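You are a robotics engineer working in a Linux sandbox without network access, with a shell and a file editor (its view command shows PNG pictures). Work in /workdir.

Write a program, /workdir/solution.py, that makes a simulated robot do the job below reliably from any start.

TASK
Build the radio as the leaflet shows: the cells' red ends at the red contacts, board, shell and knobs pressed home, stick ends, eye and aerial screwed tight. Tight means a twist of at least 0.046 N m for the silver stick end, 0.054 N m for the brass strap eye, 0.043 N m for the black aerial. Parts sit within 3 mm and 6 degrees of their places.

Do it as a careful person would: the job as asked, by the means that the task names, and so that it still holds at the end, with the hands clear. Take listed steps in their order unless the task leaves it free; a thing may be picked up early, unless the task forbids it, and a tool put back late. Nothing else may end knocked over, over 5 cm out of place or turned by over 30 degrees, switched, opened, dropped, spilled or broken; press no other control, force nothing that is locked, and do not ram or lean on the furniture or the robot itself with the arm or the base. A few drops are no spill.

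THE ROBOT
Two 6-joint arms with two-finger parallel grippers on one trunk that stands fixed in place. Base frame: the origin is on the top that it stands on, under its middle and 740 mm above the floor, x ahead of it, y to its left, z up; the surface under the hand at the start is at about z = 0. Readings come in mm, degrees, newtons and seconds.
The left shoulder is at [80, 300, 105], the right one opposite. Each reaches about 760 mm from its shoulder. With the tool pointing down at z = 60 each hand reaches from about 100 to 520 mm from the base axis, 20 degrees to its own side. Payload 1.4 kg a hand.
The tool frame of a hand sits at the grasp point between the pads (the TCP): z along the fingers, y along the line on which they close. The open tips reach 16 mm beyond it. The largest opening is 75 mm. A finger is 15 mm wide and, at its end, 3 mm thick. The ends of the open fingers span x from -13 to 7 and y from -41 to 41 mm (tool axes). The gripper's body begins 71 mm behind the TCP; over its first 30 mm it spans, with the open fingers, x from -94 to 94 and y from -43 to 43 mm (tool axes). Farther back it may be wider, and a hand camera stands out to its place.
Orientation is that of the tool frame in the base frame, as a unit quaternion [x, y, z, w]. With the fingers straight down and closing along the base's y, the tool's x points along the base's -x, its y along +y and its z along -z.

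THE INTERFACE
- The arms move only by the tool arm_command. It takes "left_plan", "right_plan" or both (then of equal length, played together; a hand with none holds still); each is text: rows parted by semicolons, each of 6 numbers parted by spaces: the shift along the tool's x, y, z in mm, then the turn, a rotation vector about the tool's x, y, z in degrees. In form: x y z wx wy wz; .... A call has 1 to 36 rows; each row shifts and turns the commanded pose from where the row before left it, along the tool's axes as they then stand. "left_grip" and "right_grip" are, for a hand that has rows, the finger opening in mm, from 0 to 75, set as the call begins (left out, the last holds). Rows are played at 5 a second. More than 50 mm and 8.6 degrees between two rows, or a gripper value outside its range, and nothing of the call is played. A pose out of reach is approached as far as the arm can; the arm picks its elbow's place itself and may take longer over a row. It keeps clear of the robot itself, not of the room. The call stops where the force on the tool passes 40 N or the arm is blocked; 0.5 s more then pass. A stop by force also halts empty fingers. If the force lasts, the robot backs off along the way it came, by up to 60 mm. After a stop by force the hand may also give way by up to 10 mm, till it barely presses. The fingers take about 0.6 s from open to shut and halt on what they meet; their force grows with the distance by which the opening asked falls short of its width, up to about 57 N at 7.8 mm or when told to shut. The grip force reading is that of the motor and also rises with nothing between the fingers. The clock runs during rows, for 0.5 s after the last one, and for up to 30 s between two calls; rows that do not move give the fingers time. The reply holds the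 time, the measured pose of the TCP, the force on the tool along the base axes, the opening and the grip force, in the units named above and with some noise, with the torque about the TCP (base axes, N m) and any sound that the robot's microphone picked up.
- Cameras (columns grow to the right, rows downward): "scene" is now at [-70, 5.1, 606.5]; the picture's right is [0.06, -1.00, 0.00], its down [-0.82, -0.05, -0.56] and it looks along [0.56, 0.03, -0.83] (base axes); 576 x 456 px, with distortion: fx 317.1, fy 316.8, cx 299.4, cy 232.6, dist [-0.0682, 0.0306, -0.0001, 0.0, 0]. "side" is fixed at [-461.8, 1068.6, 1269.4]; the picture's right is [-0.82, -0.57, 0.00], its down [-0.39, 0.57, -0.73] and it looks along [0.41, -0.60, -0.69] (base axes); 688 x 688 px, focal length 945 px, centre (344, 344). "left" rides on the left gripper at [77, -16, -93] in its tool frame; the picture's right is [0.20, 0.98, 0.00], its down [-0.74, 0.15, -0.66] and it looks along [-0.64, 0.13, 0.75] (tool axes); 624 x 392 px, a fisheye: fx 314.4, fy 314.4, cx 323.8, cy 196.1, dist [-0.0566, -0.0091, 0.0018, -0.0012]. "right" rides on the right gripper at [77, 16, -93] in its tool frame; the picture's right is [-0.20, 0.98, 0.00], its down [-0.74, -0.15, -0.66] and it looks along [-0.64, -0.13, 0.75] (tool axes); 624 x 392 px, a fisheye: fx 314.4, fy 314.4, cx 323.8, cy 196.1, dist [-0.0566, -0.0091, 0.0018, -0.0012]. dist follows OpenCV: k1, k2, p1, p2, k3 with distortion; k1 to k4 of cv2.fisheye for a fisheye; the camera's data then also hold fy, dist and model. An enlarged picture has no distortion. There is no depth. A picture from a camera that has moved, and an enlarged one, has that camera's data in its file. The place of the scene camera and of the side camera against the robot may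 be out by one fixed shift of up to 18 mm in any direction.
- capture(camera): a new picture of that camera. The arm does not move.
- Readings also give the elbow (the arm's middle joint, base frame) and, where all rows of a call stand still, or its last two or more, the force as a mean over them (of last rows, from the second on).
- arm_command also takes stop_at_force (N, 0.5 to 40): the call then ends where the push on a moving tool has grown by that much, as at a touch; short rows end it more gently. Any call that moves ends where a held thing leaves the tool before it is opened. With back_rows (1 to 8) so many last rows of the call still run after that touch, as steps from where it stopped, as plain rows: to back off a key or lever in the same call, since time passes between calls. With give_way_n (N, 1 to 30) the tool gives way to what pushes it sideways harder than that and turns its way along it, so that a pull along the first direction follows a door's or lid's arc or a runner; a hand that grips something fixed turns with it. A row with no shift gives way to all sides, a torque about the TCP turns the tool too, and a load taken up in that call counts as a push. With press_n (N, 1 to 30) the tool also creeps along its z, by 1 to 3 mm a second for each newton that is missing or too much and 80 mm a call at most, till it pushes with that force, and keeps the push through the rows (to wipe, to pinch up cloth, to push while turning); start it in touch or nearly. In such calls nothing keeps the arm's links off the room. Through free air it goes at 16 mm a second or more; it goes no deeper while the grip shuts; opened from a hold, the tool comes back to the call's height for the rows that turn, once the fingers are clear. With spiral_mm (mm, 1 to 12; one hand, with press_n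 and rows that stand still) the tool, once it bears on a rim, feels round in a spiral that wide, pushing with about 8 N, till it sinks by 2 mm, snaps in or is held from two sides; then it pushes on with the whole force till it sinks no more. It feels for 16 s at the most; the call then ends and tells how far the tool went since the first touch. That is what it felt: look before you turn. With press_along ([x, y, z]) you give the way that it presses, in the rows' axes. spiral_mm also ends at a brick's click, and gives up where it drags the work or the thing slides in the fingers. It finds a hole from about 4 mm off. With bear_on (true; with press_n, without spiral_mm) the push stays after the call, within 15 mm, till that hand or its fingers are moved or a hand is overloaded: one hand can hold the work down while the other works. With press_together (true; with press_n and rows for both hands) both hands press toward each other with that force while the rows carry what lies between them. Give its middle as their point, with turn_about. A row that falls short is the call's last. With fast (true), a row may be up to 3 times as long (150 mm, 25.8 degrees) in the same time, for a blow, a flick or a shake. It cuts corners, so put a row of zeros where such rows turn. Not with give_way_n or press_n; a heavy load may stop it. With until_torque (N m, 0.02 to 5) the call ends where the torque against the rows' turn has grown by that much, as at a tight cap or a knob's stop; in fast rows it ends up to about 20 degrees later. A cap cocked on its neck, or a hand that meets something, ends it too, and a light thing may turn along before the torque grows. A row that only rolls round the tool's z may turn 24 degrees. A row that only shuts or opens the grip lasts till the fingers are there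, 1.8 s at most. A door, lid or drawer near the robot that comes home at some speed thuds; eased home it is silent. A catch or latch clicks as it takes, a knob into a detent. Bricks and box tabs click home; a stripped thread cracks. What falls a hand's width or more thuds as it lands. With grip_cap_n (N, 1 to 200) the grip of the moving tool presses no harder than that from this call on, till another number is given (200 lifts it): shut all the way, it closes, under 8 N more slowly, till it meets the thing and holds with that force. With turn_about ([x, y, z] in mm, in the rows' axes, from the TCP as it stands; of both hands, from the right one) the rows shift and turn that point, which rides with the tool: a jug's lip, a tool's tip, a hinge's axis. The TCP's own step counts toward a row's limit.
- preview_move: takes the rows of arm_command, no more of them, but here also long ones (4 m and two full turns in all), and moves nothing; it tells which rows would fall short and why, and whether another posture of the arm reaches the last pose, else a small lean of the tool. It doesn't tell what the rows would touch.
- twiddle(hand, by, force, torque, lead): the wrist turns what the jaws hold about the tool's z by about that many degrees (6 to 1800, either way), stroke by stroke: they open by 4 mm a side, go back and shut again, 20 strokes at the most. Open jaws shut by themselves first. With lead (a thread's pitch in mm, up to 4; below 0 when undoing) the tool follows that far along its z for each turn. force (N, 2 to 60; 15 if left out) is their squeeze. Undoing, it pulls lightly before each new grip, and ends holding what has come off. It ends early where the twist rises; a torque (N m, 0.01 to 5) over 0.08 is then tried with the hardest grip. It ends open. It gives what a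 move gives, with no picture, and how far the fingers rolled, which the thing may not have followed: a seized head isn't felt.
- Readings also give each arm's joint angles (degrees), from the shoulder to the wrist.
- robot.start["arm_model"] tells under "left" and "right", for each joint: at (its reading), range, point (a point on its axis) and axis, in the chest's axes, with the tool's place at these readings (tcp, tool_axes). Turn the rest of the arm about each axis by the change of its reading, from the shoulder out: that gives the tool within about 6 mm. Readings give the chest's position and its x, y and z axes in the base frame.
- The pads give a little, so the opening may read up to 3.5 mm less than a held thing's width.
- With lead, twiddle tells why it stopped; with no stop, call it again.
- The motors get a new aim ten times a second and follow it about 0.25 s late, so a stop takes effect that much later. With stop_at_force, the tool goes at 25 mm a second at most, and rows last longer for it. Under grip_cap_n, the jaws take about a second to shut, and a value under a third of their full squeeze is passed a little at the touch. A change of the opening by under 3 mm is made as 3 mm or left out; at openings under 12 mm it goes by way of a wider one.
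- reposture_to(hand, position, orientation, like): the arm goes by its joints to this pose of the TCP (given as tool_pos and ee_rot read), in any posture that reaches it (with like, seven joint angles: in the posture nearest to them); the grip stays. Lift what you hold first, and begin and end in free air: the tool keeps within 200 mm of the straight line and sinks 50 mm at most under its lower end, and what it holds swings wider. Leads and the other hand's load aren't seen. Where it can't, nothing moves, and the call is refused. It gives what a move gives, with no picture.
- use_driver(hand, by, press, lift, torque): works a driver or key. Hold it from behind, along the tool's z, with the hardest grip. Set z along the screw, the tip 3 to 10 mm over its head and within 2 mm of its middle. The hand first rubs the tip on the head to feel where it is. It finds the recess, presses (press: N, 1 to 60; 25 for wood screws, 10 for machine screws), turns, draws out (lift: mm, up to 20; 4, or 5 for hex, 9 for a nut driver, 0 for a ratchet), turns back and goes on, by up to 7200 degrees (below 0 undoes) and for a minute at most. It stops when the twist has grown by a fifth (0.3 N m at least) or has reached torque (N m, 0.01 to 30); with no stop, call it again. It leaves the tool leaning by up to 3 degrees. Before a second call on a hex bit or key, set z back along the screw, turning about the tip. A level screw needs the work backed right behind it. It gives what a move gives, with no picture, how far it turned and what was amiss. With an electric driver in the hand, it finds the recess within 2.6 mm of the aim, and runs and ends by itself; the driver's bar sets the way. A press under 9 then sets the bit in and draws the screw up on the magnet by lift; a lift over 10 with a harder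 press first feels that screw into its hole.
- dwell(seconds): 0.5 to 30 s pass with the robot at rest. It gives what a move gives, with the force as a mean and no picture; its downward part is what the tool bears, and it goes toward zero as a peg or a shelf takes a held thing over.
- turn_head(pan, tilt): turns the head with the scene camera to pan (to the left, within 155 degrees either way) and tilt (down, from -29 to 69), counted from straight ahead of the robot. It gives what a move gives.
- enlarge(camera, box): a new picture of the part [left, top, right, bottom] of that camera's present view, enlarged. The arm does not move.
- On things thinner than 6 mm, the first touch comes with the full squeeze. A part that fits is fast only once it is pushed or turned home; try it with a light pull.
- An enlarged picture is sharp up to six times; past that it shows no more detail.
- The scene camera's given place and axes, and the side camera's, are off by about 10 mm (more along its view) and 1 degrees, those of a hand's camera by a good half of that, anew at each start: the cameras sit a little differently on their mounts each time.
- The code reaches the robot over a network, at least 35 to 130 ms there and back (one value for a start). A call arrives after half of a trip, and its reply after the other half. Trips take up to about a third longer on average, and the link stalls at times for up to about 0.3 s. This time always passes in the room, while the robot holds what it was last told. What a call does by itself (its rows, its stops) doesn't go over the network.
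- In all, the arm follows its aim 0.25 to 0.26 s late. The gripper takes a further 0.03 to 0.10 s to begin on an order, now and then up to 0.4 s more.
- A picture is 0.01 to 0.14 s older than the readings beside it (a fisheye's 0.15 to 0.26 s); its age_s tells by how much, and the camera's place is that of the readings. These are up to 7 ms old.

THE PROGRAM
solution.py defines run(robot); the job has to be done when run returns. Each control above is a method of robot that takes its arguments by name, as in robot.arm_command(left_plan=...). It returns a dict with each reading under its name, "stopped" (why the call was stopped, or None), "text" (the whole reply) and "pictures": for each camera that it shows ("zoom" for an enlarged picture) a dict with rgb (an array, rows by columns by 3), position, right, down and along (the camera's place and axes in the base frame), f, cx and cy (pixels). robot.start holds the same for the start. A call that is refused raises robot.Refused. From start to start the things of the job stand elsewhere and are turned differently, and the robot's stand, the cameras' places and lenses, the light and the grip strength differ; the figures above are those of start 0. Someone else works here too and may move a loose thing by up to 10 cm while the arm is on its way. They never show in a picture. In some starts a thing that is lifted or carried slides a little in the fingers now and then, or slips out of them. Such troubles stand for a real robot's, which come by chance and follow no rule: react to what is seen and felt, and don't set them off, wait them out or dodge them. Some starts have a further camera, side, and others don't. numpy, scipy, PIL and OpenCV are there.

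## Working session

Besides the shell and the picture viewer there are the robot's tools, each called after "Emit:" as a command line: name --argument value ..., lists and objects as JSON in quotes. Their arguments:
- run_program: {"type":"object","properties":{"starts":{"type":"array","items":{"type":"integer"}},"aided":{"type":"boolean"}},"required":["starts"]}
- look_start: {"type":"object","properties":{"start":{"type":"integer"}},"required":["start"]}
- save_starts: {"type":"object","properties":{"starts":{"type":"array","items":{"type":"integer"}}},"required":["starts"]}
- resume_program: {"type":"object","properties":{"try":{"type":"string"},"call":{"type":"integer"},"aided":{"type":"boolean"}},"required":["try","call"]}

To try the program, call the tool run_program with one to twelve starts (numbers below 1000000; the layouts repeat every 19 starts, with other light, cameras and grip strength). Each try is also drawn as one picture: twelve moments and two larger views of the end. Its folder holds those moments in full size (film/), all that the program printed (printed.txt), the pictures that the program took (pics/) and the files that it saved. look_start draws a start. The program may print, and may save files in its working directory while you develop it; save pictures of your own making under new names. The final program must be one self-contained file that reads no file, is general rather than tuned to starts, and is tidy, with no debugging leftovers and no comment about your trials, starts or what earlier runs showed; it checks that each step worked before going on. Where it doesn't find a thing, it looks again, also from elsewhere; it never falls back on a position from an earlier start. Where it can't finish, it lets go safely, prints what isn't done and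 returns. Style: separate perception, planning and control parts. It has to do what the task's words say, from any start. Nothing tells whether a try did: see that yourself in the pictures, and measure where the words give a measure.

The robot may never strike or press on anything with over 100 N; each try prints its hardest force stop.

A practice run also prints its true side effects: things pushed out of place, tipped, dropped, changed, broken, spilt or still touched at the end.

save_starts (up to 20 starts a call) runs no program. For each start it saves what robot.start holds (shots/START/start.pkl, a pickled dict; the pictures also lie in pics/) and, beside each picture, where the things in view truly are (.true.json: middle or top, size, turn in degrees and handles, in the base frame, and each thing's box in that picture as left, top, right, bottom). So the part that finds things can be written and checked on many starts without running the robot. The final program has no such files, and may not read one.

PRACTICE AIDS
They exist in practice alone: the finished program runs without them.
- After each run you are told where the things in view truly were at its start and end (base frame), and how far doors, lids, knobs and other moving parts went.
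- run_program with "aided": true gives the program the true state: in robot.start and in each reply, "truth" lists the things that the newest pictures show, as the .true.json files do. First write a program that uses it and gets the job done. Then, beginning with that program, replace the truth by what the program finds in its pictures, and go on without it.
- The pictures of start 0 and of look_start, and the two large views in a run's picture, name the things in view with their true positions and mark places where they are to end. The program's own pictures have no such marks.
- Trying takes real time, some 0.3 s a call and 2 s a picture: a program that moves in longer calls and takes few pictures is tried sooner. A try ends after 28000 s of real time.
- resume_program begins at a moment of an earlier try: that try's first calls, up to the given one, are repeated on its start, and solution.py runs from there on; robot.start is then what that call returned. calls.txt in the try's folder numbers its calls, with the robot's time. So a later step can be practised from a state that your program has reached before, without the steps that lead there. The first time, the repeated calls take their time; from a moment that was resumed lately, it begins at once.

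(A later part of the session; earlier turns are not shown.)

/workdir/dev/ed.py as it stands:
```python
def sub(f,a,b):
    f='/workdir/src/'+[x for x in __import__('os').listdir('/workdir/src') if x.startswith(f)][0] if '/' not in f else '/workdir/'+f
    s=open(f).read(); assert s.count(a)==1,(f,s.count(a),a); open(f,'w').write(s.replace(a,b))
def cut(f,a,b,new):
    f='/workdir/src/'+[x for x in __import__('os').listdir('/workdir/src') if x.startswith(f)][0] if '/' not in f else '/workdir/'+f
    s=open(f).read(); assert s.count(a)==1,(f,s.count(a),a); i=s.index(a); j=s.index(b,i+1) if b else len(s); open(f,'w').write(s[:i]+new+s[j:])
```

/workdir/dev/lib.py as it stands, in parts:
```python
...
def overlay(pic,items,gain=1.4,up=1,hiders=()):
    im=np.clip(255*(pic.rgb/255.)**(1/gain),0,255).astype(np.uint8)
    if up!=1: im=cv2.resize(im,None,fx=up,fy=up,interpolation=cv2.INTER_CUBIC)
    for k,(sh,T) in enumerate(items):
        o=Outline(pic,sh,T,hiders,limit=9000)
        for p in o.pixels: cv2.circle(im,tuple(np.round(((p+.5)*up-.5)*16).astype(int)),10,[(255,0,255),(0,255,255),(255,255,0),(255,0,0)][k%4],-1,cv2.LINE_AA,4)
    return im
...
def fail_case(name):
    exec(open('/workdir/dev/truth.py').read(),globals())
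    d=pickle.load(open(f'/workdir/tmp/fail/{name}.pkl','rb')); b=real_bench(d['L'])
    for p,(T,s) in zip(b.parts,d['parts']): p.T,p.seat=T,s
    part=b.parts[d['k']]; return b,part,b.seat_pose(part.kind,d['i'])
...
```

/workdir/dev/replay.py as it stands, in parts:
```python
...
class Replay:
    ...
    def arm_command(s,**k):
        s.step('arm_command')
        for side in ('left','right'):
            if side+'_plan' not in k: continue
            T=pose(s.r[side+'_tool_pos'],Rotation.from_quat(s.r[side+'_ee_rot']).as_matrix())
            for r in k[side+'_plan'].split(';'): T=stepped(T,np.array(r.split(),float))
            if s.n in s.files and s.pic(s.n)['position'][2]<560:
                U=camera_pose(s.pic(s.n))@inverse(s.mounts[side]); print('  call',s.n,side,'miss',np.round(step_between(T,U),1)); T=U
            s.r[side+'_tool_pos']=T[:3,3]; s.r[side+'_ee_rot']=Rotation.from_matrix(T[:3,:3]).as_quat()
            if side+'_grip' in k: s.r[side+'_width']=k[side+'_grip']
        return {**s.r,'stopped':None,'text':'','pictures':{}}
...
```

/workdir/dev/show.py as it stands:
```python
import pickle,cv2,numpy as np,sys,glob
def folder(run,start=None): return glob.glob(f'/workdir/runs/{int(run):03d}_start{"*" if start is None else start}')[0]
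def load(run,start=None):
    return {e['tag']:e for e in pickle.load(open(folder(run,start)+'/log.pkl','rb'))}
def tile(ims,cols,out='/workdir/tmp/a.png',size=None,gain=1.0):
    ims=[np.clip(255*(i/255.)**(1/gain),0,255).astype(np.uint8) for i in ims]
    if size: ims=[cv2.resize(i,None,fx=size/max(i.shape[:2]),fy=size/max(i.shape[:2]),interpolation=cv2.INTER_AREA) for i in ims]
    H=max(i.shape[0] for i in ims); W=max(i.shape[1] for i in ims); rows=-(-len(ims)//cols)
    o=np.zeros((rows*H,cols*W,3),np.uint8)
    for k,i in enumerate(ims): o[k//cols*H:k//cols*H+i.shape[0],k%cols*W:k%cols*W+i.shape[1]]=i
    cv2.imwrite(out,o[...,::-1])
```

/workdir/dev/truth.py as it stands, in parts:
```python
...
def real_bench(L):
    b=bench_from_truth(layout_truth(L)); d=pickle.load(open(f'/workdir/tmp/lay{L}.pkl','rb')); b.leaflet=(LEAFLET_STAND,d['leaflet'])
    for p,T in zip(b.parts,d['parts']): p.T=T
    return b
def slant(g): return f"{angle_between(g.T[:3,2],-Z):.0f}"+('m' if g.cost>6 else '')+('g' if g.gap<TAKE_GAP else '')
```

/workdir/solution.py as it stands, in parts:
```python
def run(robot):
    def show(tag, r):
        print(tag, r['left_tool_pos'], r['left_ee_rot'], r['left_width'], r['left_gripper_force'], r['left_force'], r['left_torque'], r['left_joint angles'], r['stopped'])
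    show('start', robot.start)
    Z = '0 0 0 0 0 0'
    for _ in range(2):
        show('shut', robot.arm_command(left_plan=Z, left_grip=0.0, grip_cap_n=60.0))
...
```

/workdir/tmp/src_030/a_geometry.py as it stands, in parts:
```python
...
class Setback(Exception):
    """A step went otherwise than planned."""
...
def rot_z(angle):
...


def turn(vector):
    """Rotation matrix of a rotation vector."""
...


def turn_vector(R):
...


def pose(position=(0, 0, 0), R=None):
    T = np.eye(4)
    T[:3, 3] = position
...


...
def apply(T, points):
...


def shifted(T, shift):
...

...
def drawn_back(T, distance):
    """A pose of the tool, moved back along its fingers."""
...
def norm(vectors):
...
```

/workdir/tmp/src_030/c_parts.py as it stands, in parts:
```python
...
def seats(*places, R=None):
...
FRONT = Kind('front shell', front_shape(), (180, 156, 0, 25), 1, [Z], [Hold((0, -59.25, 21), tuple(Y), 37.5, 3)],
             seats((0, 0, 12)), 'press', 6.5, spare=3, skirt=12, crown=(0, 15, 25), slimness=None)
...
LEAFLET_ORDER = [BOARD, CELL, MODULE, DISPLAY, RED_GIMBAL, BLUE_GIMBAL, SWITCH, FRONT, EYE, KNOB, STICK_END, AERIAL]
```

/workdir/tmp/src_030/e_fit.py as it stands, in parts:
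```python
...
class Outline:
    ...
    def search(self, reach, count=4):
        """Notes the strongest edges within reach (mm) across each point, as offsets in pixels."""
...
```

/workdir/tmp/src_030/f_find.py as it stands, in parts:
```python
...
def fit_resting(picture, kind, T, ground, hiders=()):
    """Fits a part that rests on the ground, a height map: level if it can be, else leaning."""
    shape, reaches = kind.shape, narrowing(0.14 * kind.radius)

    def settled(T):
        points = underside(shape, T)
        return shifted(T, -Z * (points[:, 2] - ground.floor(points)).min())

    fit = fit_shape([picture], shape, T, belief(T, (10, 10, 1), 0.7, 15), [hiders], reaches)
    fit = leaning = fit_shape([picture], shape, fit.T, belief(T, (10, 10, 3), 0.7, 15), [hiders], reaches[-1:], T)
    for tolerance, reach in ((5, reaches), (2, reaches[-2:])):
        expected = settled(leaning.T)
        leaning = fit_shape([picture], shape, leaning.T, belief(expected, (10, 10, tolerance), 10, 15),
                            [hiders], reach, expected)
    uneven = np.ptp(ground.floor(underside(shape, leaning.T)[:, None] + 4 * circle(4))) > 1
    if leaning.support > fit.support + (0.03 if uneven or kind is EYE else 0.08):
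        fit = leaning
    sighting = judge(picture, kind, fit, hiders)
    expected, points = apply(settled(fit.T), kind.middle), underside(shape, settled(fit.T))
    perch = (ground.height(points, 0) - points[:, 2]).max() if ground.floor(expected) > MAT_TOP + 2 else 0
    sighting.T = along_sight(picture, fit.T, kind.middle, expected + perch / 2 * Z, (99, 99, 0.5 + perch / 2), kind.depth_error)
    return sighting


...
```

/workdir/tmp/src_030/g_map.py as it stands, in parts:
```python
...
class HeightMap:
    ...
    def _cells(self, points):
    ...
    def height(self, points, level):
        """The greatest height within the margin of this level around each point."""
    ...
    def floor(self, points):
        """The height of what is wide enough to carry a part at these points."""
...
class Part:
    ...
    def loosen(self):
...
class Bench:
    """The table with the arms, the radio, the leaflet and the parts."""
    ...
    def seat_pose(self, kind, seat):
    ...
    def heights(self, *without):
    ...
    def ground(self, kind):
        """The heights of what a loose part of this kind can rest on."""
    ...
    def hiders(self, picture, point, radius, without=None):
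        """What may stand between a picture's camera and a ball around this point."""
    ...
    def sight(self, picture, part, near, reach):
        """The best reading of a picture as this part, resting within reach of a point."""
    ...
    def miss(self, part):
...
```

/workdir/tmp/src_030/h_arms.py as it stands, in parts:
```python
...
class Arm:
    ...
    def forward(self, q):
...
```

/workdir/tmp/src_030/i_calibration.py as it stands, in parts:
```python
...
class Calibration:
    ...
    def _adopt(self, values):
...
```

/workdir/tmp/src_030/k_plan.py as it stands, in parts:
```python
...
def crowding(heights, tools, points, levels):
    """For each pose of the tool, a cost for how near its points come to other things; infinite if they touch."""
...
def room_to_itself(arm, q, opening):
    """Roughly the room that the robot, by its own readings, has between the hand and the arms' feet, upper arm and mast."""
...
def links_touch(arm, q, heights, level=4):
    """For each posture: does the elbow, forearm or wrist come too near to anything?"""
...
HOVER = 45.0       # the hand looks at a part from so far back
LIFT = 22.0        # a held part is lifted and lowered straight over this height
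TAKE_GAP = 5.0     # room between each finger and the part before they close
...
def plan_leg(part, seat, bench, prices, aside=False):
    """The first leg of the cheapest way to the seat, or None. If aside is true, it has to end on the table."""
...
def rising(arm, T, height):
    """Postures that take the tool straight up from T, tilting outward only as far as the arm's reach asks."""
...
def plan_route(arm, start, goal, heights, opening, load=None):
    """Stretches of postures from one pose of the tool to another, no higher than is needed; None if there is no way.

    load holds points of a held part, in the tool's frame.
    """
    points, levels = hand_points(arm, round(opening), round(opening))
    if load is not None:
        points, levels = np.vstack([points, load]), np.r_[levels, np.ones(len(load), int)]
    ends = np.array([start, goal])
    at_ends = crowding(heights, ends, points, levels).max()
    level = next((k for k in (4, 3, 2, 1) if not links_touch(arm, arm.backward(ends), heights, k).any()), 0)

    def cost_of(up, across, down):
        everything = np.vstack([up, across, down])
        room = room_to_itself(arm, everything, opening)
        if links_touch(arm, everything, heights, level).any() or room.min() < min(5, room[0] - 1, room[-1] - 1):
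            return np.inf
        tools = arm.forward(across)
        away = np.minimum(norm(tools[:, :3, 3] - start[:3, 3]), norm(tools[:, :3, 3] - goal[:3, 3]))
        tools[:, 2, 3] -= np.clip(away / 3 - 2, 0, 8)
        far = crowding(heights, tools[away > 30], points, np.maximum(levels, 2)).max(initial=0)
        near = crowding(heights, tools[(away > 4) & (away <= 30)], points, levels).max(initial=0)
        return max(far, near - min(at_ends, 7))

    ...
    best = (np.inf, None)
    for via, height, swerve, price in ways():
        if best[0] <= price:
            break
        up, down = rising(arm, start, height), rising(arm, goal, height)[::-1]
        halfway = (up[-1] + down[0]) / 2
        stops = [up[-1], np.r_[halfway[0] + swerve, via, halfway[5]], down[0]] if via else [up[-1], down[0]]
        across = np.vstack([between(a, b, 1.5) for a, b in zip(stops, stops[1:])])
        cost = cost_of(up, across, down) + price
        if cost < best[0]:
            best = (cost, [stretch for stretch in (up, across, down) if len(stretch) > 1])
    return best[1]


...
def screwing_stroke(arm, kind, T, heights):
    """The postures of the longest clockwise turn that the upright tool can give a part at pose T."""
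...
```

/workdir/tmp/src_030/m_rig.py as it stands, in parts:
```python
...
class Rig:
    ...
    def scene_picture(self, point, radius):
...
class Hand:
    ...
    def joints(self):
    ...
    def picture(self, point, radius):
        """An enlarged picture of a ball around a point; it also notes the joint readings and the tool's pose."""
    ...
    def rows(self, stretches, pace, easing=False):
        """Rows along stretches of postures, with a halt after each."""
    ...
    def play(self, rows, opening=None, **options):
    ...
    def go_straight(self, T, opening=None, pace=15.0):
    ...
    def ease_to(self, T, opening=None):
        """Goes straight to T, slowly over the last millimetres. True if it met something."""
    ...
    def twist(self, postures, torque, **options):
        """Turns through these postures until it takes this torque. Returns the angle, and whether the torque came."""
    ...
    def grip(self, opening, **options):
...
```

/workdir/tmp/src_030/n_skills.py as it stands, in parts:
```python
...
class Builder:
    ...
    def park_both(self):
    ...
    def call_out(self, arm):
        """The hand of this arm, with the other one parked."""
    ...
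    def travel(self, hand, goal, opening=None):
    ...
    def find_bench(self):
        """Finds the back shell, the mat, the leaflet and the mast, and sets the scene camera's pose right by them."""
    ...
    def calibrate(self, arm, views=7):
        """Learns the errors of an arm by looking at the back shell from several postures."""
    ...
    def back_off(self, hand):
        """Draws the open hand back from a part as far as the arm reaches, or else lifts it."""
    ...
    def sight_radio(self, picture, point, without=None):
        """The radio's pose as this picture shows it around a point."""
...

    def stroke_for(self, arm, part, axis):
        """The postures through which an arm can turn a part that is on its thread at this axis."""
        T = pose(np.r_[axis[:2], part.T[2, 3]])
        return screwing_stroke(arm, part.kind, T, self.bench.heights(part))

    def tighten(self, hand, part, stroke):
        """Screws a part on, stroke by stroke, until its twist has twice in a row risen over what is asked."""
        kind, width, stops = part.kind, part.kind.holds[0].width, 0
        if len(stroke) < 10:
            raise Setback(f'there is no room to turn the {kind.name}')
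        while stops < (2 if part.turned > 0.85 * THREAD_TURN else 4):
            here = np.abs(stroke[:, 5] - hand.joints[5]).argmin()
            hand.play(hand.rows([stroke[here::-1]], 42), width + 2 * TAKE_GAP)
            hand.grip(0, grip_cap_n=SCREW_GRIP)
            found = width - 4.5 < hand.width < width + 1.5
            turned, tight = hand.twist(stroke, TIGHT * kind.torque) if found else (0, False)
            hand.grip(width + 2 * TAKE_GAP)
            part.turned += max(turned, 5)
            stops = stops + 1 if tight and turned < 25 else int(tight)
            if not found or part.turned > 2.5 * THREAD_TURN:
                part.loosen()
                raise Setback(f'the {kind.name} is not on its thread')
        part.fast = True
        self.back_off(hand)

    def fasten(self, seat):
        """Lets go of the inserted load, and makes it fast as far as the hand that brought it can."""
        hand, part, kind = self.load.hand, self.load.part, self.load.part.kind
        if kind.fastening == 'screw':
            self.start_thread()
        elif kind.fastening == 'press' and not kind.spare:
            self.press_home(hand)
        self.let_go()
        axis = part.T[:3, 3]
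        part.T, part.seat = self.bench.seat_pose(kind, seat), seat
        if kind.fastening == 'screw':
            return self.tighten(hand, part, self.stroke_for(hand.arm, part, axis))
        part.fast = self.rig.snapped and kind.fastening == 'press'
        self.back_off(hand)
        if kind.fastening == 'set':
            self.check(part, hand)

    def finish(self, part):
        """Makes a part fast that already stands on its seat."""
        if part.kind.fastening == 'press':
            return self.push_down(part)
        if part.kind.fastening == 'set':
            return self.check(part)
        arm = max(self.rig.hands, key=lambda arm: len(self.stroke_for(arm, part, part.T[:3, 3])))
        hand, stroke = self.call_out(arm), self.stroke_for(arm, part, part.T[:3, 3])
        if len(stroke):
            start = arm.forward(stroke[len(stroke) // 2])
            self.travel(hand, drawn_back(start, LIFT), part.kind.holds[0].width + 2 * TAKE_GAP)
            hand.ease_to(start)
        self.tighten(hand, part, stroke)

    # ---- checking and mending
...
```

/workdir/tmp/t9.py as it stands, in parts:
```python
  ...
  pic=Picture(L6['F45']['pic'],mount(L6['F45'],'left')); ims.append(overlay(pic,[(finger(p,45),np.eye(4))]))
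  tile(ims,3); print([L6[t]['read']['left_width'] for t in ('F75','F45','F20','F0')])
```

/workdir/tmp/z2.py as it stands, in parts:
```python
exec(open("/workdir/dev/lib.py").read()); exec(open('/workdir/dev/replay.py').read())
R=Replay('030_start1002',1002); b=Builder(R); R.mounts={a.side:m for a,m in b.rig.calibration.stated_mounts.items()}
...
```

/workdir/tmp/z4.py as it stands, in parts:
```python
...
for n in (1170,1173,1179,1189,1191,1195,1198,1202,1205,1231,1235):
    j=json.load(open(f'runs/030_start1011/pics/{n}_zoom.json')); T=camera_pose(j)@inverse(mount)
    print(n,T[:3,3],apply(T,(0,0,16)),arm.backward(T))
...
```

```bash
cd /workdir; export PYTHONPATH=$PYTHONPATH:/workdir/dev OMP_NUM_THREADS=1 OPENBLAS_NUM_THREADS=1
cat > tmp/z5.py <<'E'
exec(open("/workdir/dev/lib.py").read())
import re,pickle
num=lambda s:np.array([float(x) for x in s.split()])
out=collections.defaultdict(list)
for d in sorted(glob.glob('runs/02[789]_*')):
    if not glob.glob(d+'/state/*'): continue
    radio=pickle.load(open(sorted(glob.glob(d+'/state/*'))[-1],'rb'))['radio']; K=None
    for l in open(d+'/trace.txt'):
        if m:=re.search(r'STEP (.*) (\d)',l): K=[k for k in LEAFLET_ORDER if k.name==m[1]][0]; seat=(radio@K.seats[int(m[2])])[:3,3]; first=True
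        if K is None or K.fastening!='screw': continue
        if m:=re.search(r'radio seen off by \[(.*?)\]',l): off=num(m[1])
        if m:=re.search(r'MISS .*?\[(.*?)\]',l): miss=num(m[1])
        if m:=re.search(r"arm_com 3\d \{'\w+_grip': [\d.]+\} \[(.*?)\]",l): back=num(m[1])
        if "'grip_cap_n': 60" in l and first:
            first=False; out[K.name].append((norm((back-seat-off)[:2]),norm((back-seat)[:2]),norm(off[:2]),norm(miss[:2])))
for k,v in out.items():
    print(k,len(v)); 
    for n,c in zip(('tool-seen','tool-model','seen-model','miss'),np.array(v).T): print('   ',n,np.percentile(c,[50,90,97,100]))
E
python tmp/z5.py
```

```text
strap eye 35
    tool-seen [1.45 2.86 3.51 4.31]
    tool-model [1.45 3.41 3.98 4.24]
    seen-model [0.83 1.22 1.59 1.83]
    miss [0.94 1.57 1.63 2.2 ]
stick end 70
    tool-seen [1.22 2.35 3.19 4.01]
    tool-model [1.8  3.13 3.34 3.91]
    seen-model [0.86 1.41 1.71 2.2 ]
    miss [0.72 1.25 1.72 2.  ]
aerial 35
    tool-seen [  1.65   3.13  70.57 220.21]
    tool-model [  1.56   3.72  69.36 218.21]
    seen-model [1.15 2.04 2.43 2.46]
    miss [0.87 2.23 3.21 3.62]
```

```bash
cd /workdir; export PYTHONPATH=$PYTHONPATH:/workdir/dev OMP_NUM_THREADS=1 OPENBLAS_NUM_THREADS=1
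python - <<'E'
from ed import *
sub('n_', '''    def stroke_for(self, arm, part, axis):
        """The postures through which an arm can turn a part that is on its thread at this axis."""
        T = pose(np.r_[axis[:2], part.T[2, 3]])
        return screwing_stroke(arm, part.kind, T, self.bench.heights(part))

    def tighten(self, hand, part, stroke):
        """Screws a part on, stroke by stroke, until its twist has twice in a row risen over what is asked."""
        kind, width, stops = part.kind, part.kind.holds[0].width, 0
        if len(stroke) < 10:
            raise Setback(f'there is no room to turn the {kind.name}')
        while stops < (2 if part.turned > 0.85 * THREAD_TURN else 4):
            here = np.abs(stroke[:, 5] - hand.joints[5]).argmin()
            hand.play(hand.rows([stroke[here::-1]], 42), width + 2 * TAKE_GAP)
            hand.grip(0, grip_cap_n=SCREW_GRIP)
            found = width - 4.5 < hand.width < width + 1.5
            turned, tight = hand.twist(stroke, TIGHT * kind.torque) if found else (0, False)
            hand.grip(width + 2 * TAKE_GAP)
            part.turned += max(turned, 5)
            stops = stops + 1 if tight and turned < 25 else int(tight)
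            if not found or part.turned > 2.5 * THREAD_TURN:
                part.loosen()
                raise Setback(f'the {kind.name} is not on its thread')
        part.fast = True
        self.back_off(hand)
''', '''    def stroke_for(self, arm, part, radio):
        """The postures through which an arm can turn a part that is on its thread, with the radio at this pose."""
        axis = (radio @ part.kind.seats[part.seat])[:2, 3]
        return screwing_stroke(arm, part.kind, pose(np.r_[axis, part.T[2, 3]]), self.bench.heights(part))

    def sight_stroke(self, hand, part):
        """The same for a hand that is near the part, about the axis that its camera sees."""
        point = part.T[:3, 3]
        stroke = self.stroke_for(hand.arm, part, self.sight_radio(hand.picture(point, 55), point, part))
        if len(stroke) < 10:
            raise Setback(f'there is no room to turn the {part.kind.name}')
        return stroke

    def tighten(self, hand, part, stroke):
        """Screws a part on, stroke by stroke, until its twist has twice in a row risen over what is asked.

        A part that the fingers have once found again may be fast to the radio; it stays seated if they then miss it.
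        """
        kind, width, stops, found_again = part.kind, part.kind.holds[0].width, 0, False
        while stops < (2 if part.turned > 0.85 * THREAD_TURN else 4):
            here = np.abs(stroke[:, 5] - hand.joints[5]).argmin()
            hand.play(hand.rows([stroke[here::-1]], 42), width + 2 * TAKE_GAP)
            hand.grip(0, grip_cap_n=SCREW_GRIP)
            if not width - 4.5 < hand.width < width + 1.5:
                if not found_again:
                    part.loosen()
                raise Setback(f'the fingers did not close on the {kind.name}')
            turned, tight = hand.twist(stroke, TIGHT * kind.torque)
            hand.grip(width + 2 * TAKE_GAP)
            part.turned += max(turned, 5)
            stops, found_again = stops + 1 if tight and turned < 25 else int(tight), True
            if part.turned > 2.5 * THREAD_TURN:
                part.loosen()
                raise Setback(f'the {kind.name} is not on its thread')
        part.fast = True
        self.back_off(hand)
''')
sub('n_', '''        axis = part.T[:3, 3]
        part.T, part.seat = self.bench.seat_pose(kind, seat), seat
        if kind.fastening == 'screw':
            return self.tighten(hand, part, self.stroke_for(hand.arm, part, axis))
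''', '''        part.T, part.seat = self.bench.seat_pose(kind, seat), seat
        if kind.fastening == 'screw':
            return self.tighten(hand, part, self.sight_stroke(hand, part))
''')
sub('n_', '''        arm = max(self.rig.hands, key=lambda arm: len(self.stroke_for(arm, part, part.T[:3, 3])))
        hand, stroke = self.call_out(arm), self.stroke_for(arm, part, part.T[:3, 3])
        if len(stroke):
            start = arm.forward(stroke[len(stroke) // 2])
            self.travel(hand, drawn_back(start, LIFT), part.kind.holds[0].width + 2 * TAKE_GAP)
            hand.ease_to(start)
        self.tighten(hand, part, stroke)
''', '''        strokes = {arm: self.stroke_for(arm, part, self.bench.radio) for arm in self.rig.hands}
        arm, width = max(strokes, key=lambda arm: len(strokes[arm])), part.kind.holds[0].width
        hand = self.call_out(arm)
        self.travel(hand, drawn_back(arm.forward(strokes[arm][len(strokes[arm]) // 2]), HOVER), width + 24)
        stroke = self.sight_stroke(hand, part)
        start = arm.forward(stroke[np.abs(stroke[:, 5] - hand.joints[5]).argmin()])
        hand.go_straight(drawn_back(start, 30), width + 2 * TAKE_GAP)
        hand.ease_to(start)
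        self.tighten(hand, part, stroke)
''')
sub('k_', '''    load holds points of a held part, in the tool's frame.
    """
    points, levels''', '''    load holds points of a held part, in the tool's frame. An arm that is already too near something gets away first.
    """
    points, levels''')
sub('k_', '''    def cost_of(up, across, down):
        everything = np.vstack([up, across, down])
        room = room_to_itself(arm, everything, opening)
        if links_touch(arm, everything, heights, level).any() or room.min() < min(5, room[0] - 1, room[-1] - 1):
            return np.inf
''', '''    upward = rising(arm, start, 220)
    hemmed_in = (links_touch(arm, upward[:1], heights, 0)[0]
                 or crowding(heights, arm.forward(upward[-1:]), points, levels)[0] == np.inf)

    def cost_of(up, across, down):
        room = room_to_itself(arm, np.vstack([up, across, down]), opening)
        if hemmed_in:
            up, across = up[:0], across[min(10, len(across) - 1):]
        if (links_touch(arm, np.vstack([up, across, down]), heights, level).any()
                or room.min() < min(5, room[0] - 1, room[-1] - 1)):
            return np.inf
''')
E
sed -i 's/    level = next((k for k in (4, 3, 2, 1) if not links_touch(arm, arm.backward(ends), heights, k).any()), 0)\r\?$/&/' src/k_plan.py
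python - <<'E'
import re
s=open('/workdir/src/k_plan.py').read()
s=s.replace("heights, k).any()), 0)\n\n    upward","heights, k).any()), 0)\n    upward"); open('/workdir/src/k_plan.py','w').write(s)
E
python tmp/z2.py 2>&1 | grep -v "^  call\|   radio" | head -8 | cut -c1-200
```

```text
[16.25 17.27  0.02] [571.73 172.48  -3.1 ]
calibrated left 42 [308.41 139.43   8.  ] [-0.15  0.23  0.09  1.79 -2.1  -4.42] [ 64.52 300.71  -1.54]
calibrated right 67 [322.23 139.18   8.  ] [ 0.22  0.79 -0.76 -5.38  0.32 -1.78] [  44.51 -298.26    0.04]
67 KeyboardInterrupt('end')
  File "/workdir/src/n_skills.py", line 65, in park
    hand.follow(stretches[:-1] + [np.vstack([stretches[-1], between(ready, folded)])])
    ~~~~~~~~~~~^^^^^^^^^^^^^^^^^^^^^^^^^^^^^^^^^^^^^^^^^^^^^^^^^^^^^^^^^^^^^^^^^^^^^^^
  File "/workdir/src/m_rig.py", line 153, in follow
```

```bash
cd /workdir; export PYTHONPATH=$PYTHONPATH:/workdir/dev OMP_NUM_THREADS=1 OPENBLAS_NUM_THREADS=1
python - <<'E'
from ed import *
sub('k_', '''        room = room_to_itself(arm, np.vstack([up, across, down]), opening)
        if hemmed_in:
            up, across = up[:0], across[min(10, len(across) - 1):]
        if (links_touch(arm, np.vstack([up, across, down]), heights, level).any()
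                or room.min() < min(5, room[0] - 1, room[-1] - 1)):
            return np.inf
''','''        everything = np.vstack([up, across, down])
        room = room_to_itself(arm, everything, opening)
        if links_touch(arm, everything, heights, level).any() or room.min() < min(5, room[0] - 1, room[-1] - 1):
            return np.inf
''')
sub('k_','''        cost = cost_of(up, across, down) + price
''','''        cost = cost_of(up, across, down) + price
        if hemmed_in and cost == np.inf:
            cost = cost_of(up[:0], across[min(10, len(across) - 1):], down) + price + 10
''')
E
python tmp/z2.py 2>&1 | grep -v "^  call\|   radio" | sed -n 4,4p | cut -c1-200
cat dev/truth.py | cut -c1-220; sed -n '/^def back_shape/,/^def [a-z]*_shape/p' src/c_parts.py | cut -c1-140; grep -n "def gimbal_shape" -A9 src/c_parts.py | cut -c1-140;  grep -n "def board_shape" -A10 src/c_parts.py | cut -c1-140
cat > tmp/z6.py <<'E'
exec(open("/workdir/dev/lib.py").read()); exec(open('/workdir/dev/truth.py').read())
b=real_bench(2); b.arms=[Arm('left'),Arm('right')]; print(b.radio[:3,3])
used=collections.Counter()
for p in b.parts:
    if LEAFLET_ORDER.index(p.kind)<LEAFLET_ORDER.index(FRONT):
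        p.seat=used[p.kind]; used[p.kind]+=1; p.T=b.seat_pose(p.kind,p.seat); p.fast=True
front=[p for p in b.parts if p.kind is FRONT][0]; home=b.seat_pose(FRONT,0)
h=b.heights(front)
for y in range(70,-80,-10): print(y,' '.join(f'{h.height(apply(b.radio,np.array([x,y,0.])),0)-8:3.0f}' for x in range(-90,91,6)))
for dz in (4,10,18):
    front.T=shifted(home,np.array([23,3,dz])); leg=plan_leg(front,home,b,[]); print(dz,leg and (leg.arm.side,slant(leg.grasp),leg.last,leg.cost))
E
python tmp/z6.py
```

```text
67 KeyboardInterrupt('end')
def layout_truth(s):
    import json,glob
    T={}
    for f in sorted(glob.glob(f'/workdir/shots/{s}/pics/*.true.json')):
        d=json.load(open(f)); d=d if isinstance(d,list) else d.get('things',d)
        for t in d: T[(t['name'],tuple(t['centre']))]=t
    return list(T.values())
def truth_pose(K,t):
    yaw,tilt=t['yaw'],t['tilt']
    if K is CELL: R=rot_z(yaw)@rot_y(90)
    else: R=rot_z(yaw)@rot_y(tilt if tilt>30 else 0)
    T=pose(np.array(t['centre'])-R@K.middle,R); low=apply(T,K.corners)[:,2].min()
    return shifted(T,-min(low,0)*Z)
def bench_from_truth(tr):
    a=[t for t in tr if 'aerial' in t['name']][0]['centre']; b=Bench([Arm(s,np.array(Calibration.USUAL_ERRORS)) for s in ('left','right')],pose([a[0]-140,a[1]+150,8.],rot_z(-90)))
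    for t in tr:
        K=[k for k in LEAFLET_ORDER if k.name in t['name']][0]; p=[p for p in b.parts if p.kind is K and p.T is None][0]; p.T=truth_pose(K,t)
    return b
def real_bench(L):
    b=bench_from_truth(layout_truth(L)); d=pickle.load(open(f'/workdir/tmp/lay{L}.pkl','rb')); b.leaflet=(LEAFLET_STAND,d['leaflet'])
    for p,T in zip(b.parts,d['parts']): p.T=T
    return b
def slant(g): return f"{angle_between(g.T[:3,2],-Z):.0f}"+('m' if g.cost>6 else '')+('g' if g.gap<TAKE_GAP else '')
def back_shape():
    back = Shape(1.5).block(O, (175, 151), 0, 4)
    back.paint('shell', [(x, y, 4) for x in (-65, -45, 45, 65) for y in (-36, -8, 16)])
    back.rectangle([0, 0, 12], (180, 156), 7.3).rectangle([0, 0, 12], (173.9, 149.9), 4.3)
    back.rectangle([0, 0, 0], (180, 156), 7.3)

    def pocket(xy, size):
        inner, wall = np.add(size, 0.87), 2.3
        for height, outline in [(4, inner), (10.8, inner), (4, inner + 2 * wall), (12, inner + 2 * wall)]:
            back.rectangle(np.r_[xy, height], outline)
        for k in range(4):
            a, b = inner / 2 if k % 2 == 0 else inner[::-1] / 2
            section = [(0, 0), (0, 10.8), (wall - 0.3, 12), (wall, 12), (wall, 0)]
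            corners = np.array([(a + out, end * (b + wall), z) for out, z in section for end in (-1, 1)])
            back.solid(corners @ rot_z(90 * k).T + np.r_[xy, 0])

    for side in (-1, 1):
        back.block((side * 88.5, 0), (3, 146), 0, 12).block((0, side * 76.5), (170, 3), 0, 12)
        for y in (38, -30):
            back.block((-side * 85.5, side * y), (2.4, 16), 0, 18)
        back.block((side * 27, 73.5), (12, 2.4), 0, 18)
        pocket((side * 54, 4), (42, 42))
        pocket((side * 73, 56), (16, 20))
        back.lathe((side * 44, 55), [(4, 6.95), (30, 6.95), (30, 4), (38.3, 4), (38.3, 3), (45.8, 3), (47, 2.27)],
                   (0, 1, 3, 6))
        back.lathe((side * 17, 25), [(9, 1.6), (14, 1.6), (15, 0.9)], (2,))
        back.box((side * 42, -60), (48, 8), 4, 5.5)
        for end in (-1, 1):
            back.box((side * 42 + end * 34.33, -60), (2.1, 9.8), 4, 17.8)
            for y in (-70.75, -49.25):
                back.box((side * 42 + end * 22, y), (5.8, 2.3), 4, 15.3)
    pocket((0, 55), (44, 26))
    pocket((0, -33), (54, 20))
    back.block((0, -73.5), (9, 2.4), 0, 18).box((0, 14), (39.9, 29.9), 4, 8.9)
    return back.lathe((0, -11), [(4, 4), (36, 4), (36, 2.5), (43.5, 2.5), (45, 1.5)], (1, 4))


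def board_shape():
118:def gimbal_shape(colour):
119-    gimbal = Shape().box(O, (41.7, 41.7), 0.15, 25, colour)
120-    gimbal.lathe(O, [(25, 14), (29, 12.8), (32.3, 10.3), (35, 6.8), (36.2, 3.5)], (0,), 'black')
121-    return gimbal.lathe(O, [(36.2, 3.5), (37.4, 3.5), (37.4, 2.05), (45.4, 2.05), (47, 1.05)], (1, 4))
122-
123-
124-def switch_shape():
125-    switch = Shape().box(O, (15.7, 19.7), 0.15, 25.1, 'orange')
126-    return switch.lathe(O, [(25.1, 3.4), (33, 3.4), (33, 1.6), (45.6, 2.35), (48.1, 1.55)], (0, 1, 4))
127-
87:def board_shape():
88-    board = Shape().rectangle([0, 0, 3], (42, 32), 2.2).rectangle([0, 0, 0], (42, 32), 2.2).block(O, (41.4, 31.4), 0, 3)
89-    board.box((0, -2.5), (23.8, 16.8), 3, 14, 'silver').rectangle([0, 11, 4], (22.3, 4.1))
90-    board.paint('black', [(x, 11, 4) for x in (-9, -5.5, -2, 2, 5.5, 9)])
91-    for side in (-1, 1):
92-        board.arc([side * 17, 11, 3], 1.95)
93-        for y in (-12, -8, -4, 0):
94-            board.rectangle([side * 17, y, 3], (4.2, 2.2)).paint('brass', (side * 17, y, 3))
95-        board.paint('green', [(side * x, y, 3) for x, y in [(17, 5), (14, 6), (13, 14), (4, 14.5), (4, -14), (10, -14)]])
96-    return board.paint('green', [(x, y, 0) for x in (-12, 0, 12) for y in (-10, 0, 10)], -Z)
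97-
[265. 140.   8.]
70  12  12  12  12  12   4   4   4   4   4   4  12  12  12  12  12  12  12  12  12   4   4   4   4   4   4  12  12  12  12  12
60  12  12  29  37  29   4   4  30  30   4   4  12  29  29  29  39  29  29  29  12   4   4  38  30   4   4  29  37  29  12  12
50  12  12  29  29  29   4   4  30  30   4   4  12  29  29  29  39  29  29  29  12   4   4  38  30   4   4  29  29  29  12  12
40  12  18   4   4   4   4   4   4   4   4   4  12  12  12  12  12  12  12  12  12   4   4   4   4   4   4   4   4   4   4  12
30  12  18   4   4   4   4   4   4   4   4   4   4  12  12  12  12  12  12  12   4   4   4   4   4   4   4   4   4   4  18  12
20  12   4  12  29  29  29  29  29  29  29  12   4  12  23  23  23  23  23  12   4  12  29  29  29  29  29  29  29  12   4  12
10  12   4  12  29  36  39  40  39  36  29  12   4  12  23  23  23  23  23  12   4  12  29  36  39  40  39  36  29  12   4  12
0  12   4  12  29  36  40  41  40  36  29  12   4  12  12  12  12  12  12  12   4  12  29  36  40  41  40  36  29  12   4  12
-10  12   4  12  29  29  29  36  29  29  29  12   4   4   4   4  45   4   4   4   4  12  29  29  29  36  29  29  29  12   4  12
-20  12   4  12  12  12  12  12  12  12  12  12  12  12  12  12  12  12  12  12  12  12  12  12  12  12  12  12  12  12   4  12
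-30  12  18   4   4   4   4   4   4   4   4  12  32  32  32  32  32  32  32  32  32  12   4   4   4   4   4   4   4   4  18  12
-40  12   4   4   4   4   4   4   4   4   4  12  32  32  32  32  32  32  32  32  32  12   4   4   4   4   4   4   4   4  18  12
-50  12   4   4  23  23  23  23  23  23  23  23  23  23  23   4   4   4  23  23  23  23  23  23  23  23  23  23  23   4   4  12
-60  12   4  18  23  23  23  23  23  23  23  23  23  23  23  18   4  18  23  23  23  23  23  23  23  23  23  23  23  18   4  12
-70  12   4   4  23  23  23  23  23  23  23  23  23  23  23   4   4   4  23  23  23  23  23  23  23  23  23  23  23   4   4  12
4 None
10 None
18 ('left', '0', True, np.float64(1.8932308008030336))
```

```bash
cd /workdir; export PYTHONPATH=$PYTHONPATH:/workdir/dev OMP_NUM_THREADS=1 OPENBLAS_NUM_THREADS=1
sed -i "s/; print('  call',s.n,side,'miss',np.round(step_between(T,U),1)); T=U/; T=U/" dev/replay.py
sed -n '/^def along_sight/,/^def /p;/^def judge/,/^def /p;/^def resting_turns/,/^def /p;/^def underside/,/^def /p;/^def narrowing/,/^def /p' src/f_find.py | grep -v "^$"
cat > tmp/z7.py <<'E'
exec(open("/workdir/dev/lib.py").read()); exec(open('/workdir/dev/replay.py').read())
R=Replay('030_start1009',1009); b=Builder(R); R.mounts={a.side:m for a,m in b.rig.calibration.stated_mounts.items()}
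try:
    b.park_both(); b.find_bench()
    for arm in b.rig.hands: b.calibrate(arm); print('calibrated',arm.side,R.n,b.bench.radio[:3,3])
except BaseException as e: print(R.n,repr(e))
c=b.rig.calibration
pickle.dump(dict(rough=c.rough_radio,values=c.values,cov=c.covariance,views=[(c.arms.index(v[0]),)+v[1:] for v in c.views],radio=b.bench.radio,mast=b.bench.mast,leaflet=b.bench.leaflet[1],cam=b.rig.scene_camera),open('tmp/z7.pkl','wb'))
E
python tmp/z7.py
```

```text
def narrowing(reach):
    """Search reaches that halve down to about a millimetre."""
    return np.geomspace(max(reach, 2.0), 1.0, max(2, round(np.log2(reach)) + 1))
def resting_turns(kind, uphill, step=8.0):
def resting_turns(kind, uphill, step=8.0):
    """All the ways in which a part of this kind can lie level, or stand leaning where the ground has a step."""
    for up in kind.rests:
        period = 360 if abs(up[2]) < 0.5 else 360 / kind.symmetry if kind.symmetry else step
        for yaw in np.linspace(0, period, round(period / step), endpoint=False):
            yield rot_z(yaw) @ turn_onto(up, Z)
            if up is kind.rests[0] and norm(uphill) > 0.5 and kind.radius > 15:
                yield turn(13 * np.cross(unit(uphill), Z)) @ rot_z(yaw) @ turn_onto(up, Z)
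def standing(kind, R, spot):
def underside(shape, T):
    """Points along the edges and the lowest lines of a shape at pose T."""
    centres, axes, radii = shape.rounds[:, :3], shape.rounds[:, 3:6], shape.rounds[:, 6:7]
    lowest = centres - radii * unit(T[2, :3] - axes * (axes @ T[2, :3])[:, None])
    return apply(T, np.vstack([shape.edges[:, :3], lowest]))
def same_look(kind, A, B, shift=4.0, angle=20.0):
def judge(picture, kind, fit, hiders=()):
    score = fit.support * (0.3 + 0.7 * colour_agreement(picture, kind.shape, fit.T, hiders))
    if kind is STICK_END and shows_other_end(picture, kind, fit.T, hiders):
        score *= 0.7
    return Sighting(fit.T, score if fit.length > kind.radius else 0.0)
def along_sight(picture, T, point, expected, tolerances, depth_error=np.inf):
def along_sight(picture, T, point, expected, tolerances, depth_error=np.inf):
    """Slides a fitted part along the line of sight to one of its points, toward where that point is expected."""
    seen, weights = apply(T, point), np.power(tolerances, -2.0)
    ray = unit(seen - picture.eye)
    return shifted(T, ray * (weights * ray @ (expected - seen)) / (weights @ ray ** 2 + depth_error ** -2))
def fit_resting(picture, kind, T, ground, hiders=()):
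calibrated left 42 [268.24 134.62   8.  ]
calibrated right 66 [262.18 136.05   8.  ]
```

```bash
cd /workdir; export PYTHONPATH=$PYTHONPATH:/workdir/dev OMP_NUM_THREADS=1 OPENBLAS_NUM_THREADS=1
cat > tmp/z8.py <<'E'
exec(open("/workdir/dev/lib.py").read()); exec(open('/workdir/dev/replay.py').read()); exec(open('/workdir/dev/truth.py').read())
R=Replay('030_start1009',1009); B=Builder(R); d=pickle.load(open('tmp/z7.pkl','rb')); c=B.rig.calibration
c.rough_radio=d['rough']; c._adopt(d['values']); b=B.bench=Bench(c.arms,d['radio']); b.leaflet=(LEAFLET_STAND,d['leaflet']); b.mast=d['mast']; B.rig.scene_camera=d['cam']
used=collections.Counter()
for p in b.parts:
    if LEAFLET_ORDER.index(p.kind)<LEAFLET_ORDER.index(FRONT):
        p.seat=used[p.kind]; used[p.kind]+=1; p.T=b.seat_pose(p.kind,p.seat); p.fast=True
front=[p for p in b.parts if p.kind is FRONT][0]; home=b.seat_pose(FRONT,0)
left=list(B.rig.hands.values())[0]; R.r['left_width']=75; B.rig.readings=R.r
def at(n): R.n=n-1
def tell(tag,s):
    front.T=s.T; leg=plan_leg(front,home,b,[]); print(tag,round(s.score,2),(s.T-home)[:3,3],turn_vector(s.T[:3,:3]@home[:3,:3].T),leg and (leg.arm.side,leg.last,round(leg.cost,1))); front.T=None
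ims=[]
for n in (458,459,475):
    at(n); pic=B.rig.scene_picture(home[:3,3],200); s=b.sight(pic,front,apply(home,FRONT.middle)+(15,0,0),60); tell(n,s); ims.append(overlay(pic,[(FRONT.shape,s.T)])); T0=s.T
for n in (473,523,543):
    at(n); pic=left.picture(home[:3,3],140); s=b.sight(pic,front,apply(T0,FRONT.middle),12); tell(n,s); ims.append(overlay(pic,[(FRONT.shape,s.T)]))
    s=fit_resting(pic,FRONT,T0,b.ground(FRONT),b.hiders(pic,home[:3,3],120,front)); tell('  direct',s)
tile(ims,3,size=520)
E
python tmp/z8.py
python - <<'E'
from ed import *
sub('f_', '''    perch = (ground.height(points, 0) - points[:, 2]).max() if ground.floor(expected) > MAT_TOP + 2 else 0
''','''    perch = max((ground.height(points, 0) - points[:, 2]).max(), 1.5 * kind.skirt) * (ground.floor(expected) > MAT_TOP + 2)
''')
E
echo; python tmp/z8.py
```

```text
458 0.61 [28.07  4.15 11.01] [ 0.31 -1.08  0.09] None
459 0.63 [28.06  4.12 11.05] [ 0.33 -1.08  0.08] None
475 0.61 [27.96  4.18 11.02] [ 0.33 -1.08  0.09] None
473 0.68 [23.8   0.27  9.89] [-0.09 -1.32 -0.25] None
  direct 0.68 [23.81  0.27  9.9 ] [-0.07 -1.35 -0.25] None
523 0.69 [24.12  2.8   9.65] [-0.1  -1.22 -0.13] None
  direct 0.69 [24.12  2.79  9.68] [-0.08 -1.27 -0.12] None
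543 0.66 [23.38  1.41  9.61] [-0.1  -1.18 -0.26] None
  direct 0.66 [23.39  1.41  9.65] [-0.09 -1.23 -0.25] None

458 0.61 [22.42  2.51 19.55] [ 0.31 -1.08  0.09] ('left', True, np.float64(2.1))
459 0.63 [22.38  2.47 19.63] [ 0.33 -1.08  0.08] ('left', True, np.float64(2.1))
475 0.61 [22.32  2.54 19.52] [ 0.33 -1.08  0.09] ('left', True, np.float64(2.1))
473 0.68 [22.27  1.48 19.33] [-0.1  -1.32 -0.25] ('left', True, np.float64(2.1))
  direct 0.68 [22.26  1.49 19.39] [-0.06 -1.35 -0.24] ('left', True, np.float64(2.1))
523 0.69 [22.23  1.95 18.79] [-0.1  -1.22 -0.13] ('left', True, np.float64(2.1))
  direct 0.69 [22.23  1.95 18.82] [-0.08 -1.25 -0.12] ('left', True, np.float64(2.1))
543 0.66 [22.36  2.03 19.08] [-0.1  -1.18 -0.26] ('left', True, np.float64(2.1))
  direct 0.66 [22.36  2.04 19.13] [-0.07 -1.22 -0.25] ('left', True, np.float64(2.1))
```

```bash
cd /workdir; export PYTHONPATH=$PYTHONPATH:/workdir/dev OMP_NUM_THREADS=1 OPENBLAS_NUM_THREADS=1
python - <<'E'
from ed import *
sub('f_', '''    perch = max((ground.height(points, 0) - points[:, 2]).max(), 1.5 * kind.skirt) * (ground.floor(expected) > MAT_TOP + 2)
''','''    perch = (ground.height(points, 0) - points[:, 2]).max() if ground.floor(expected) > MAT_TOP + 2 else 0
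    if ground.floor(points).max() > MAT_TOP + 6:
        perch = max(perch, 1.5 * kind.skirt)
''')
E
python tmp/z8.py | head -4
cat > tmp/z9.py <<'E'
exec(open("/workdir/dev/lib.py").read()); exec(open('/workdir/dev/truth.py').read())
from scipy.optimize import linprog
rng=np.random.default_rng(1); res=collections.Counter()
for L in (2,5,11):
  b=real_bench(L); used=collections.Counter()
  for p in b.parts:
    if LEAFLET_ORDER.index(p.kind)<LEAFLET_ORDER.index(FRONT):
        p.seat=used[p.kind]; used[p.kind]+=1; p.T=b.seat_pose(p.kind,p.seat); p.fast=True
  front=[p for p in b.parts if p.kind is FRONT][0]; home=b.seat_pose(FRONT,0); h=b.heights(front)
  gx,gy=np.meshgrid(np.arange(-90,90.1,1.5),np.arange(-78,78.1,1.5)); g=np.c_[gx.ravel(),gy.ravel()]
  hole=lambda c,r: norm(g-c)<r
  holes=hole((54,4),16)|hole((-54,4),16)|hole((0,55),5.8)|hole((0,-11),5.1)|hole((73,56),4.8)|hole((-73,56),4.8)|hole((44,55),5.3)|hole((-44,55),5.3)|((abs(g[:,0])<23)&(abs(g[:,1]+33)<8))
  under=np.where((abs(g[:,0])>87.5)|(abs(g[:,1])>75.5),0,22.)[~holes]; g=g[~holes]
  for k in range(16):
    s=(15,40,90,140)[k%4]; off=np.r_[rng.normal(0,s/2),abs(rng.normal(0,s)),0]; T=shifted(home,off)@pose(R=rot_z(rng.normal(0,s/5)))
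    need=h.floor(apply(T,np.c_[g,0*under]))*0+h.heights[h._cells(apply(T,np.c_[g,0*under]))]-under
    r=linprog([1,0,0],A_ub=-np.c_[np.ones(len(g)),g],b_ub=-need,bounds=[(None,None),(-.6,.6),(-.6,.6)]).x
    T=T.copy(); T[2,3]=r[0]; T=T@pose(R=turn(np.degrees(np.array([r[2],-r[1],0]))))
    front.T=T; leg=plan_leg(front,home,b,[]); res[s,bool(leg)]+=1
    if not leg or k<4: print(L,(T-home)[:3,3],turn_vector(T[:3,:3]@home[:3,:3].T),leg and (leg.arm.side,leg.last,round(leg.cost,1)))
print(sorted(res.items()))
E
timeout 500 python tmp/z9.py
```

```text
458 0.61 [22.42  2.51 19.55] [ 0.31 -1.08  0.09] ('left', True, np.float64(2.1))
459 0.63 [22.38  2.47 19.63] [ 0.33 -1.08  0.08] ('left', True, np.float64(2.1))
475 0.61 [22.32  2.54 19.52] [ 0.33 -1.08  0.09] ('left', True, np.float64(2.1))
473 0.68 [22.27  1.48 19.33] [-0.1  -1.32 -0.25] ('left', True, np.float64(2.1))
2 [ 2.59 12.32 20.6 ] [-8.48 -7.15  0.99] ('left', True, np.float64(3.1))
2 [-26.06  36.21  21.22] [ -6.44 -16.6    3.54] ('left', True, np.float64(20.3))
2 [-24.16  52.3   15.37] [ -5.13 -13.87   6.53] ('left', True, np.float64(20.0))
2 [20.59  3.98 17.21] [-1.2  -3.01 15.3 ] ('left', True, np.float64(9.0))
2 [ 95.3  100.08   9.19] [-1.92 12.63 -6.77] None
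5 [ 4.45 13.37 20.98] [-8.57 -6.99  0.96] ('left', True, np.float64(3.0))
5 [-16.36  29.27  15.24] [ -5.48 -14.08  -3.99] ('left', True, np.float64(4.2))
5 [39.56 96.46 17.42] [-14.8   -5.98  16.35] ('left', True, np.float64(2.8))
5 [ -1.4  174.82  14.05] [-16.55   1.27  -8.73] ('left', True, np.float64(3.3))
11 [-1.04  0.5  11.19] [-0.39 -8.12 -4.27] ('left', True, np.float64(3.3))
11 [ 6.66 26.05 19.47] [-4.76  4.22  6.89] ('left', True, np.float64(2.8))
11 [-5.65 60.22 15.31] [-7.67 -6.8  21.88] ('left', True, np.float64(2.9))
11 [ 26.81 122.6   14.73] [-10.81  -8.85 -42.2 ] ('left', True, np.float64(4.6))
11 [101.99   7.45   7.77] [-0.51 13.73 -1.5 ] None
[((15, True), 12), ((40, True), 12), ((90, False), 1), ((90, True), 11), ((140, False), 1), ((140, True), 11)]
```

```bash
cd /workdir; cat dev/build.py | cut -c1-200; grep -n "def run" -A22 dev/harness.py | cut -c1-200
```

```text
import sys,glob
s=''.join(open(f).read() for f in sorted(glob.glob('/workdir/src/*.py')))
if sys.argv[1]!='final':
    args=sys.argv[2:]
    for a in [a for a in args if a.endswith('.pkl')]:
        s+='\nSAVED = '+repr(open(a,'rb').read())+'\nSTART = '+repr(open(a.split('state/')[0]+'start.pkl','rb').read())+'\n'
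    hooks=''.join(open(f'/workdir/dev/{f}.py').read()+'\n' for f in ['truth']+[a for a in args if not a.endswith('.pkl')]+['hooks'])
    s+='\nHOOKS = '+repr(hooks)+'\n'+open('/workdir/dev/harness.py').read()
open('/workdir/solution.py','w').write(s); compile(s,'solution.py','exec'); print(s.count('\n'),'lines')
68:def run(robot):
69-    _init = Builder.__init__
70-    def init(s, r): _init(s, r); STATE['builder'] = s
71-    Builder.__init__ = init
72-    try: (G.get('dev_run') or _run)(Spy(robot))
73-    except Exception: note(traceback.format_exc()); print(traceback.format_exc()[-700:])
74-    print('real', round(time.time() - STATE['t0']), 'cpu', round(time.process_time()))
```

Emit:
save_starts --starts '[1011]'

```text
shots/1011: start.pkl, pics/000_scene.true.json, pics/000_right.true.json, pics/000_left.true.json, pics/000_side.true.json
```

```bash
cd /workdir; export PYTHONPATH=$PYTHONPATH:/workdir/dev OMP_NUM_THREADS=1 OPENBLAS_NUM_THREADS=1; grep -n "START" dev/harness.py | cut -c1-200
cat > tmp/z10.py <<'E'
exec(open("/workdir/dev/lib.py").read()); exec(open('/workdir/dev/replay.py').read())
R=Replay('030_start1011',1011); b=Builder(R); R.mounts={a.side:m for a,m in b.rig.calibration.stated_mounts.items()}
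try:
    b.park_both(); b.find_bench()
    for arm in b.rig.hands: b.calibrate(arm); print('calibrated',arm.side,R.n,b.bench.radio[:3,3])
except BaseException as e: print(R.n,repr(e))
c=b.rig.calibration; used=collections.Counter()
for p in b.bench.parts:
    p.seat=used[p.kind]; used[p.kind]+=1; p.T=b.bench.seat_pose(p.kind,p.seat); p.fast=p.kind is not AERIAL; p.turned=660.
os.makedirs('tmp/r1011/state',exist_ok=True)
d=dict(mounts=list(c.stated_mounts.values()),rough=c.rough_radio,values=c.values,cov=c.covariance,views=[(c.arms.index(v[0]),)+v[1:] for v in c.views],radio=b.bench.radio,
   parts=[(p.T,p.seat,p.sure,p.fast,p.turned) for p in b.bench.parts],parked=[False,True],to_true=None,n=1152,readings={k:v for k,v in R.r.items()},
   mast=b.bench.mast,leaflet=b.bench.leaflet[1],cam=b.rig.scene_camera)
pickle.dump(d,open('tmp/r1011/state/1152.pkl','wb'))
E
python tmp/z10.py; ls -la runs/029_start154/start.pkl shots/1011/start.pkl
```

```text
12:    def __init__(s, r): s.r = r; s.start = pickle.loads(START) if 'START' in G else r.start; pickle.dump(slim(s.start), open('start.pkl', 'wb')); s.Refused = r.Refused; STATE['truth'] = r.start.get
calibrated left 42 [314.18  45.95   8.  ]
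calibrated right 64 [312.52  42.8    8.  ]
-rw-r--r-- 1 agent agent    7407 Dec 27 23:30 runs/029_start154/start.pkl
-rw-r--r-- 1 agent agent 3681015 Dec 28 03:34 shots/1011/start.pkl
```

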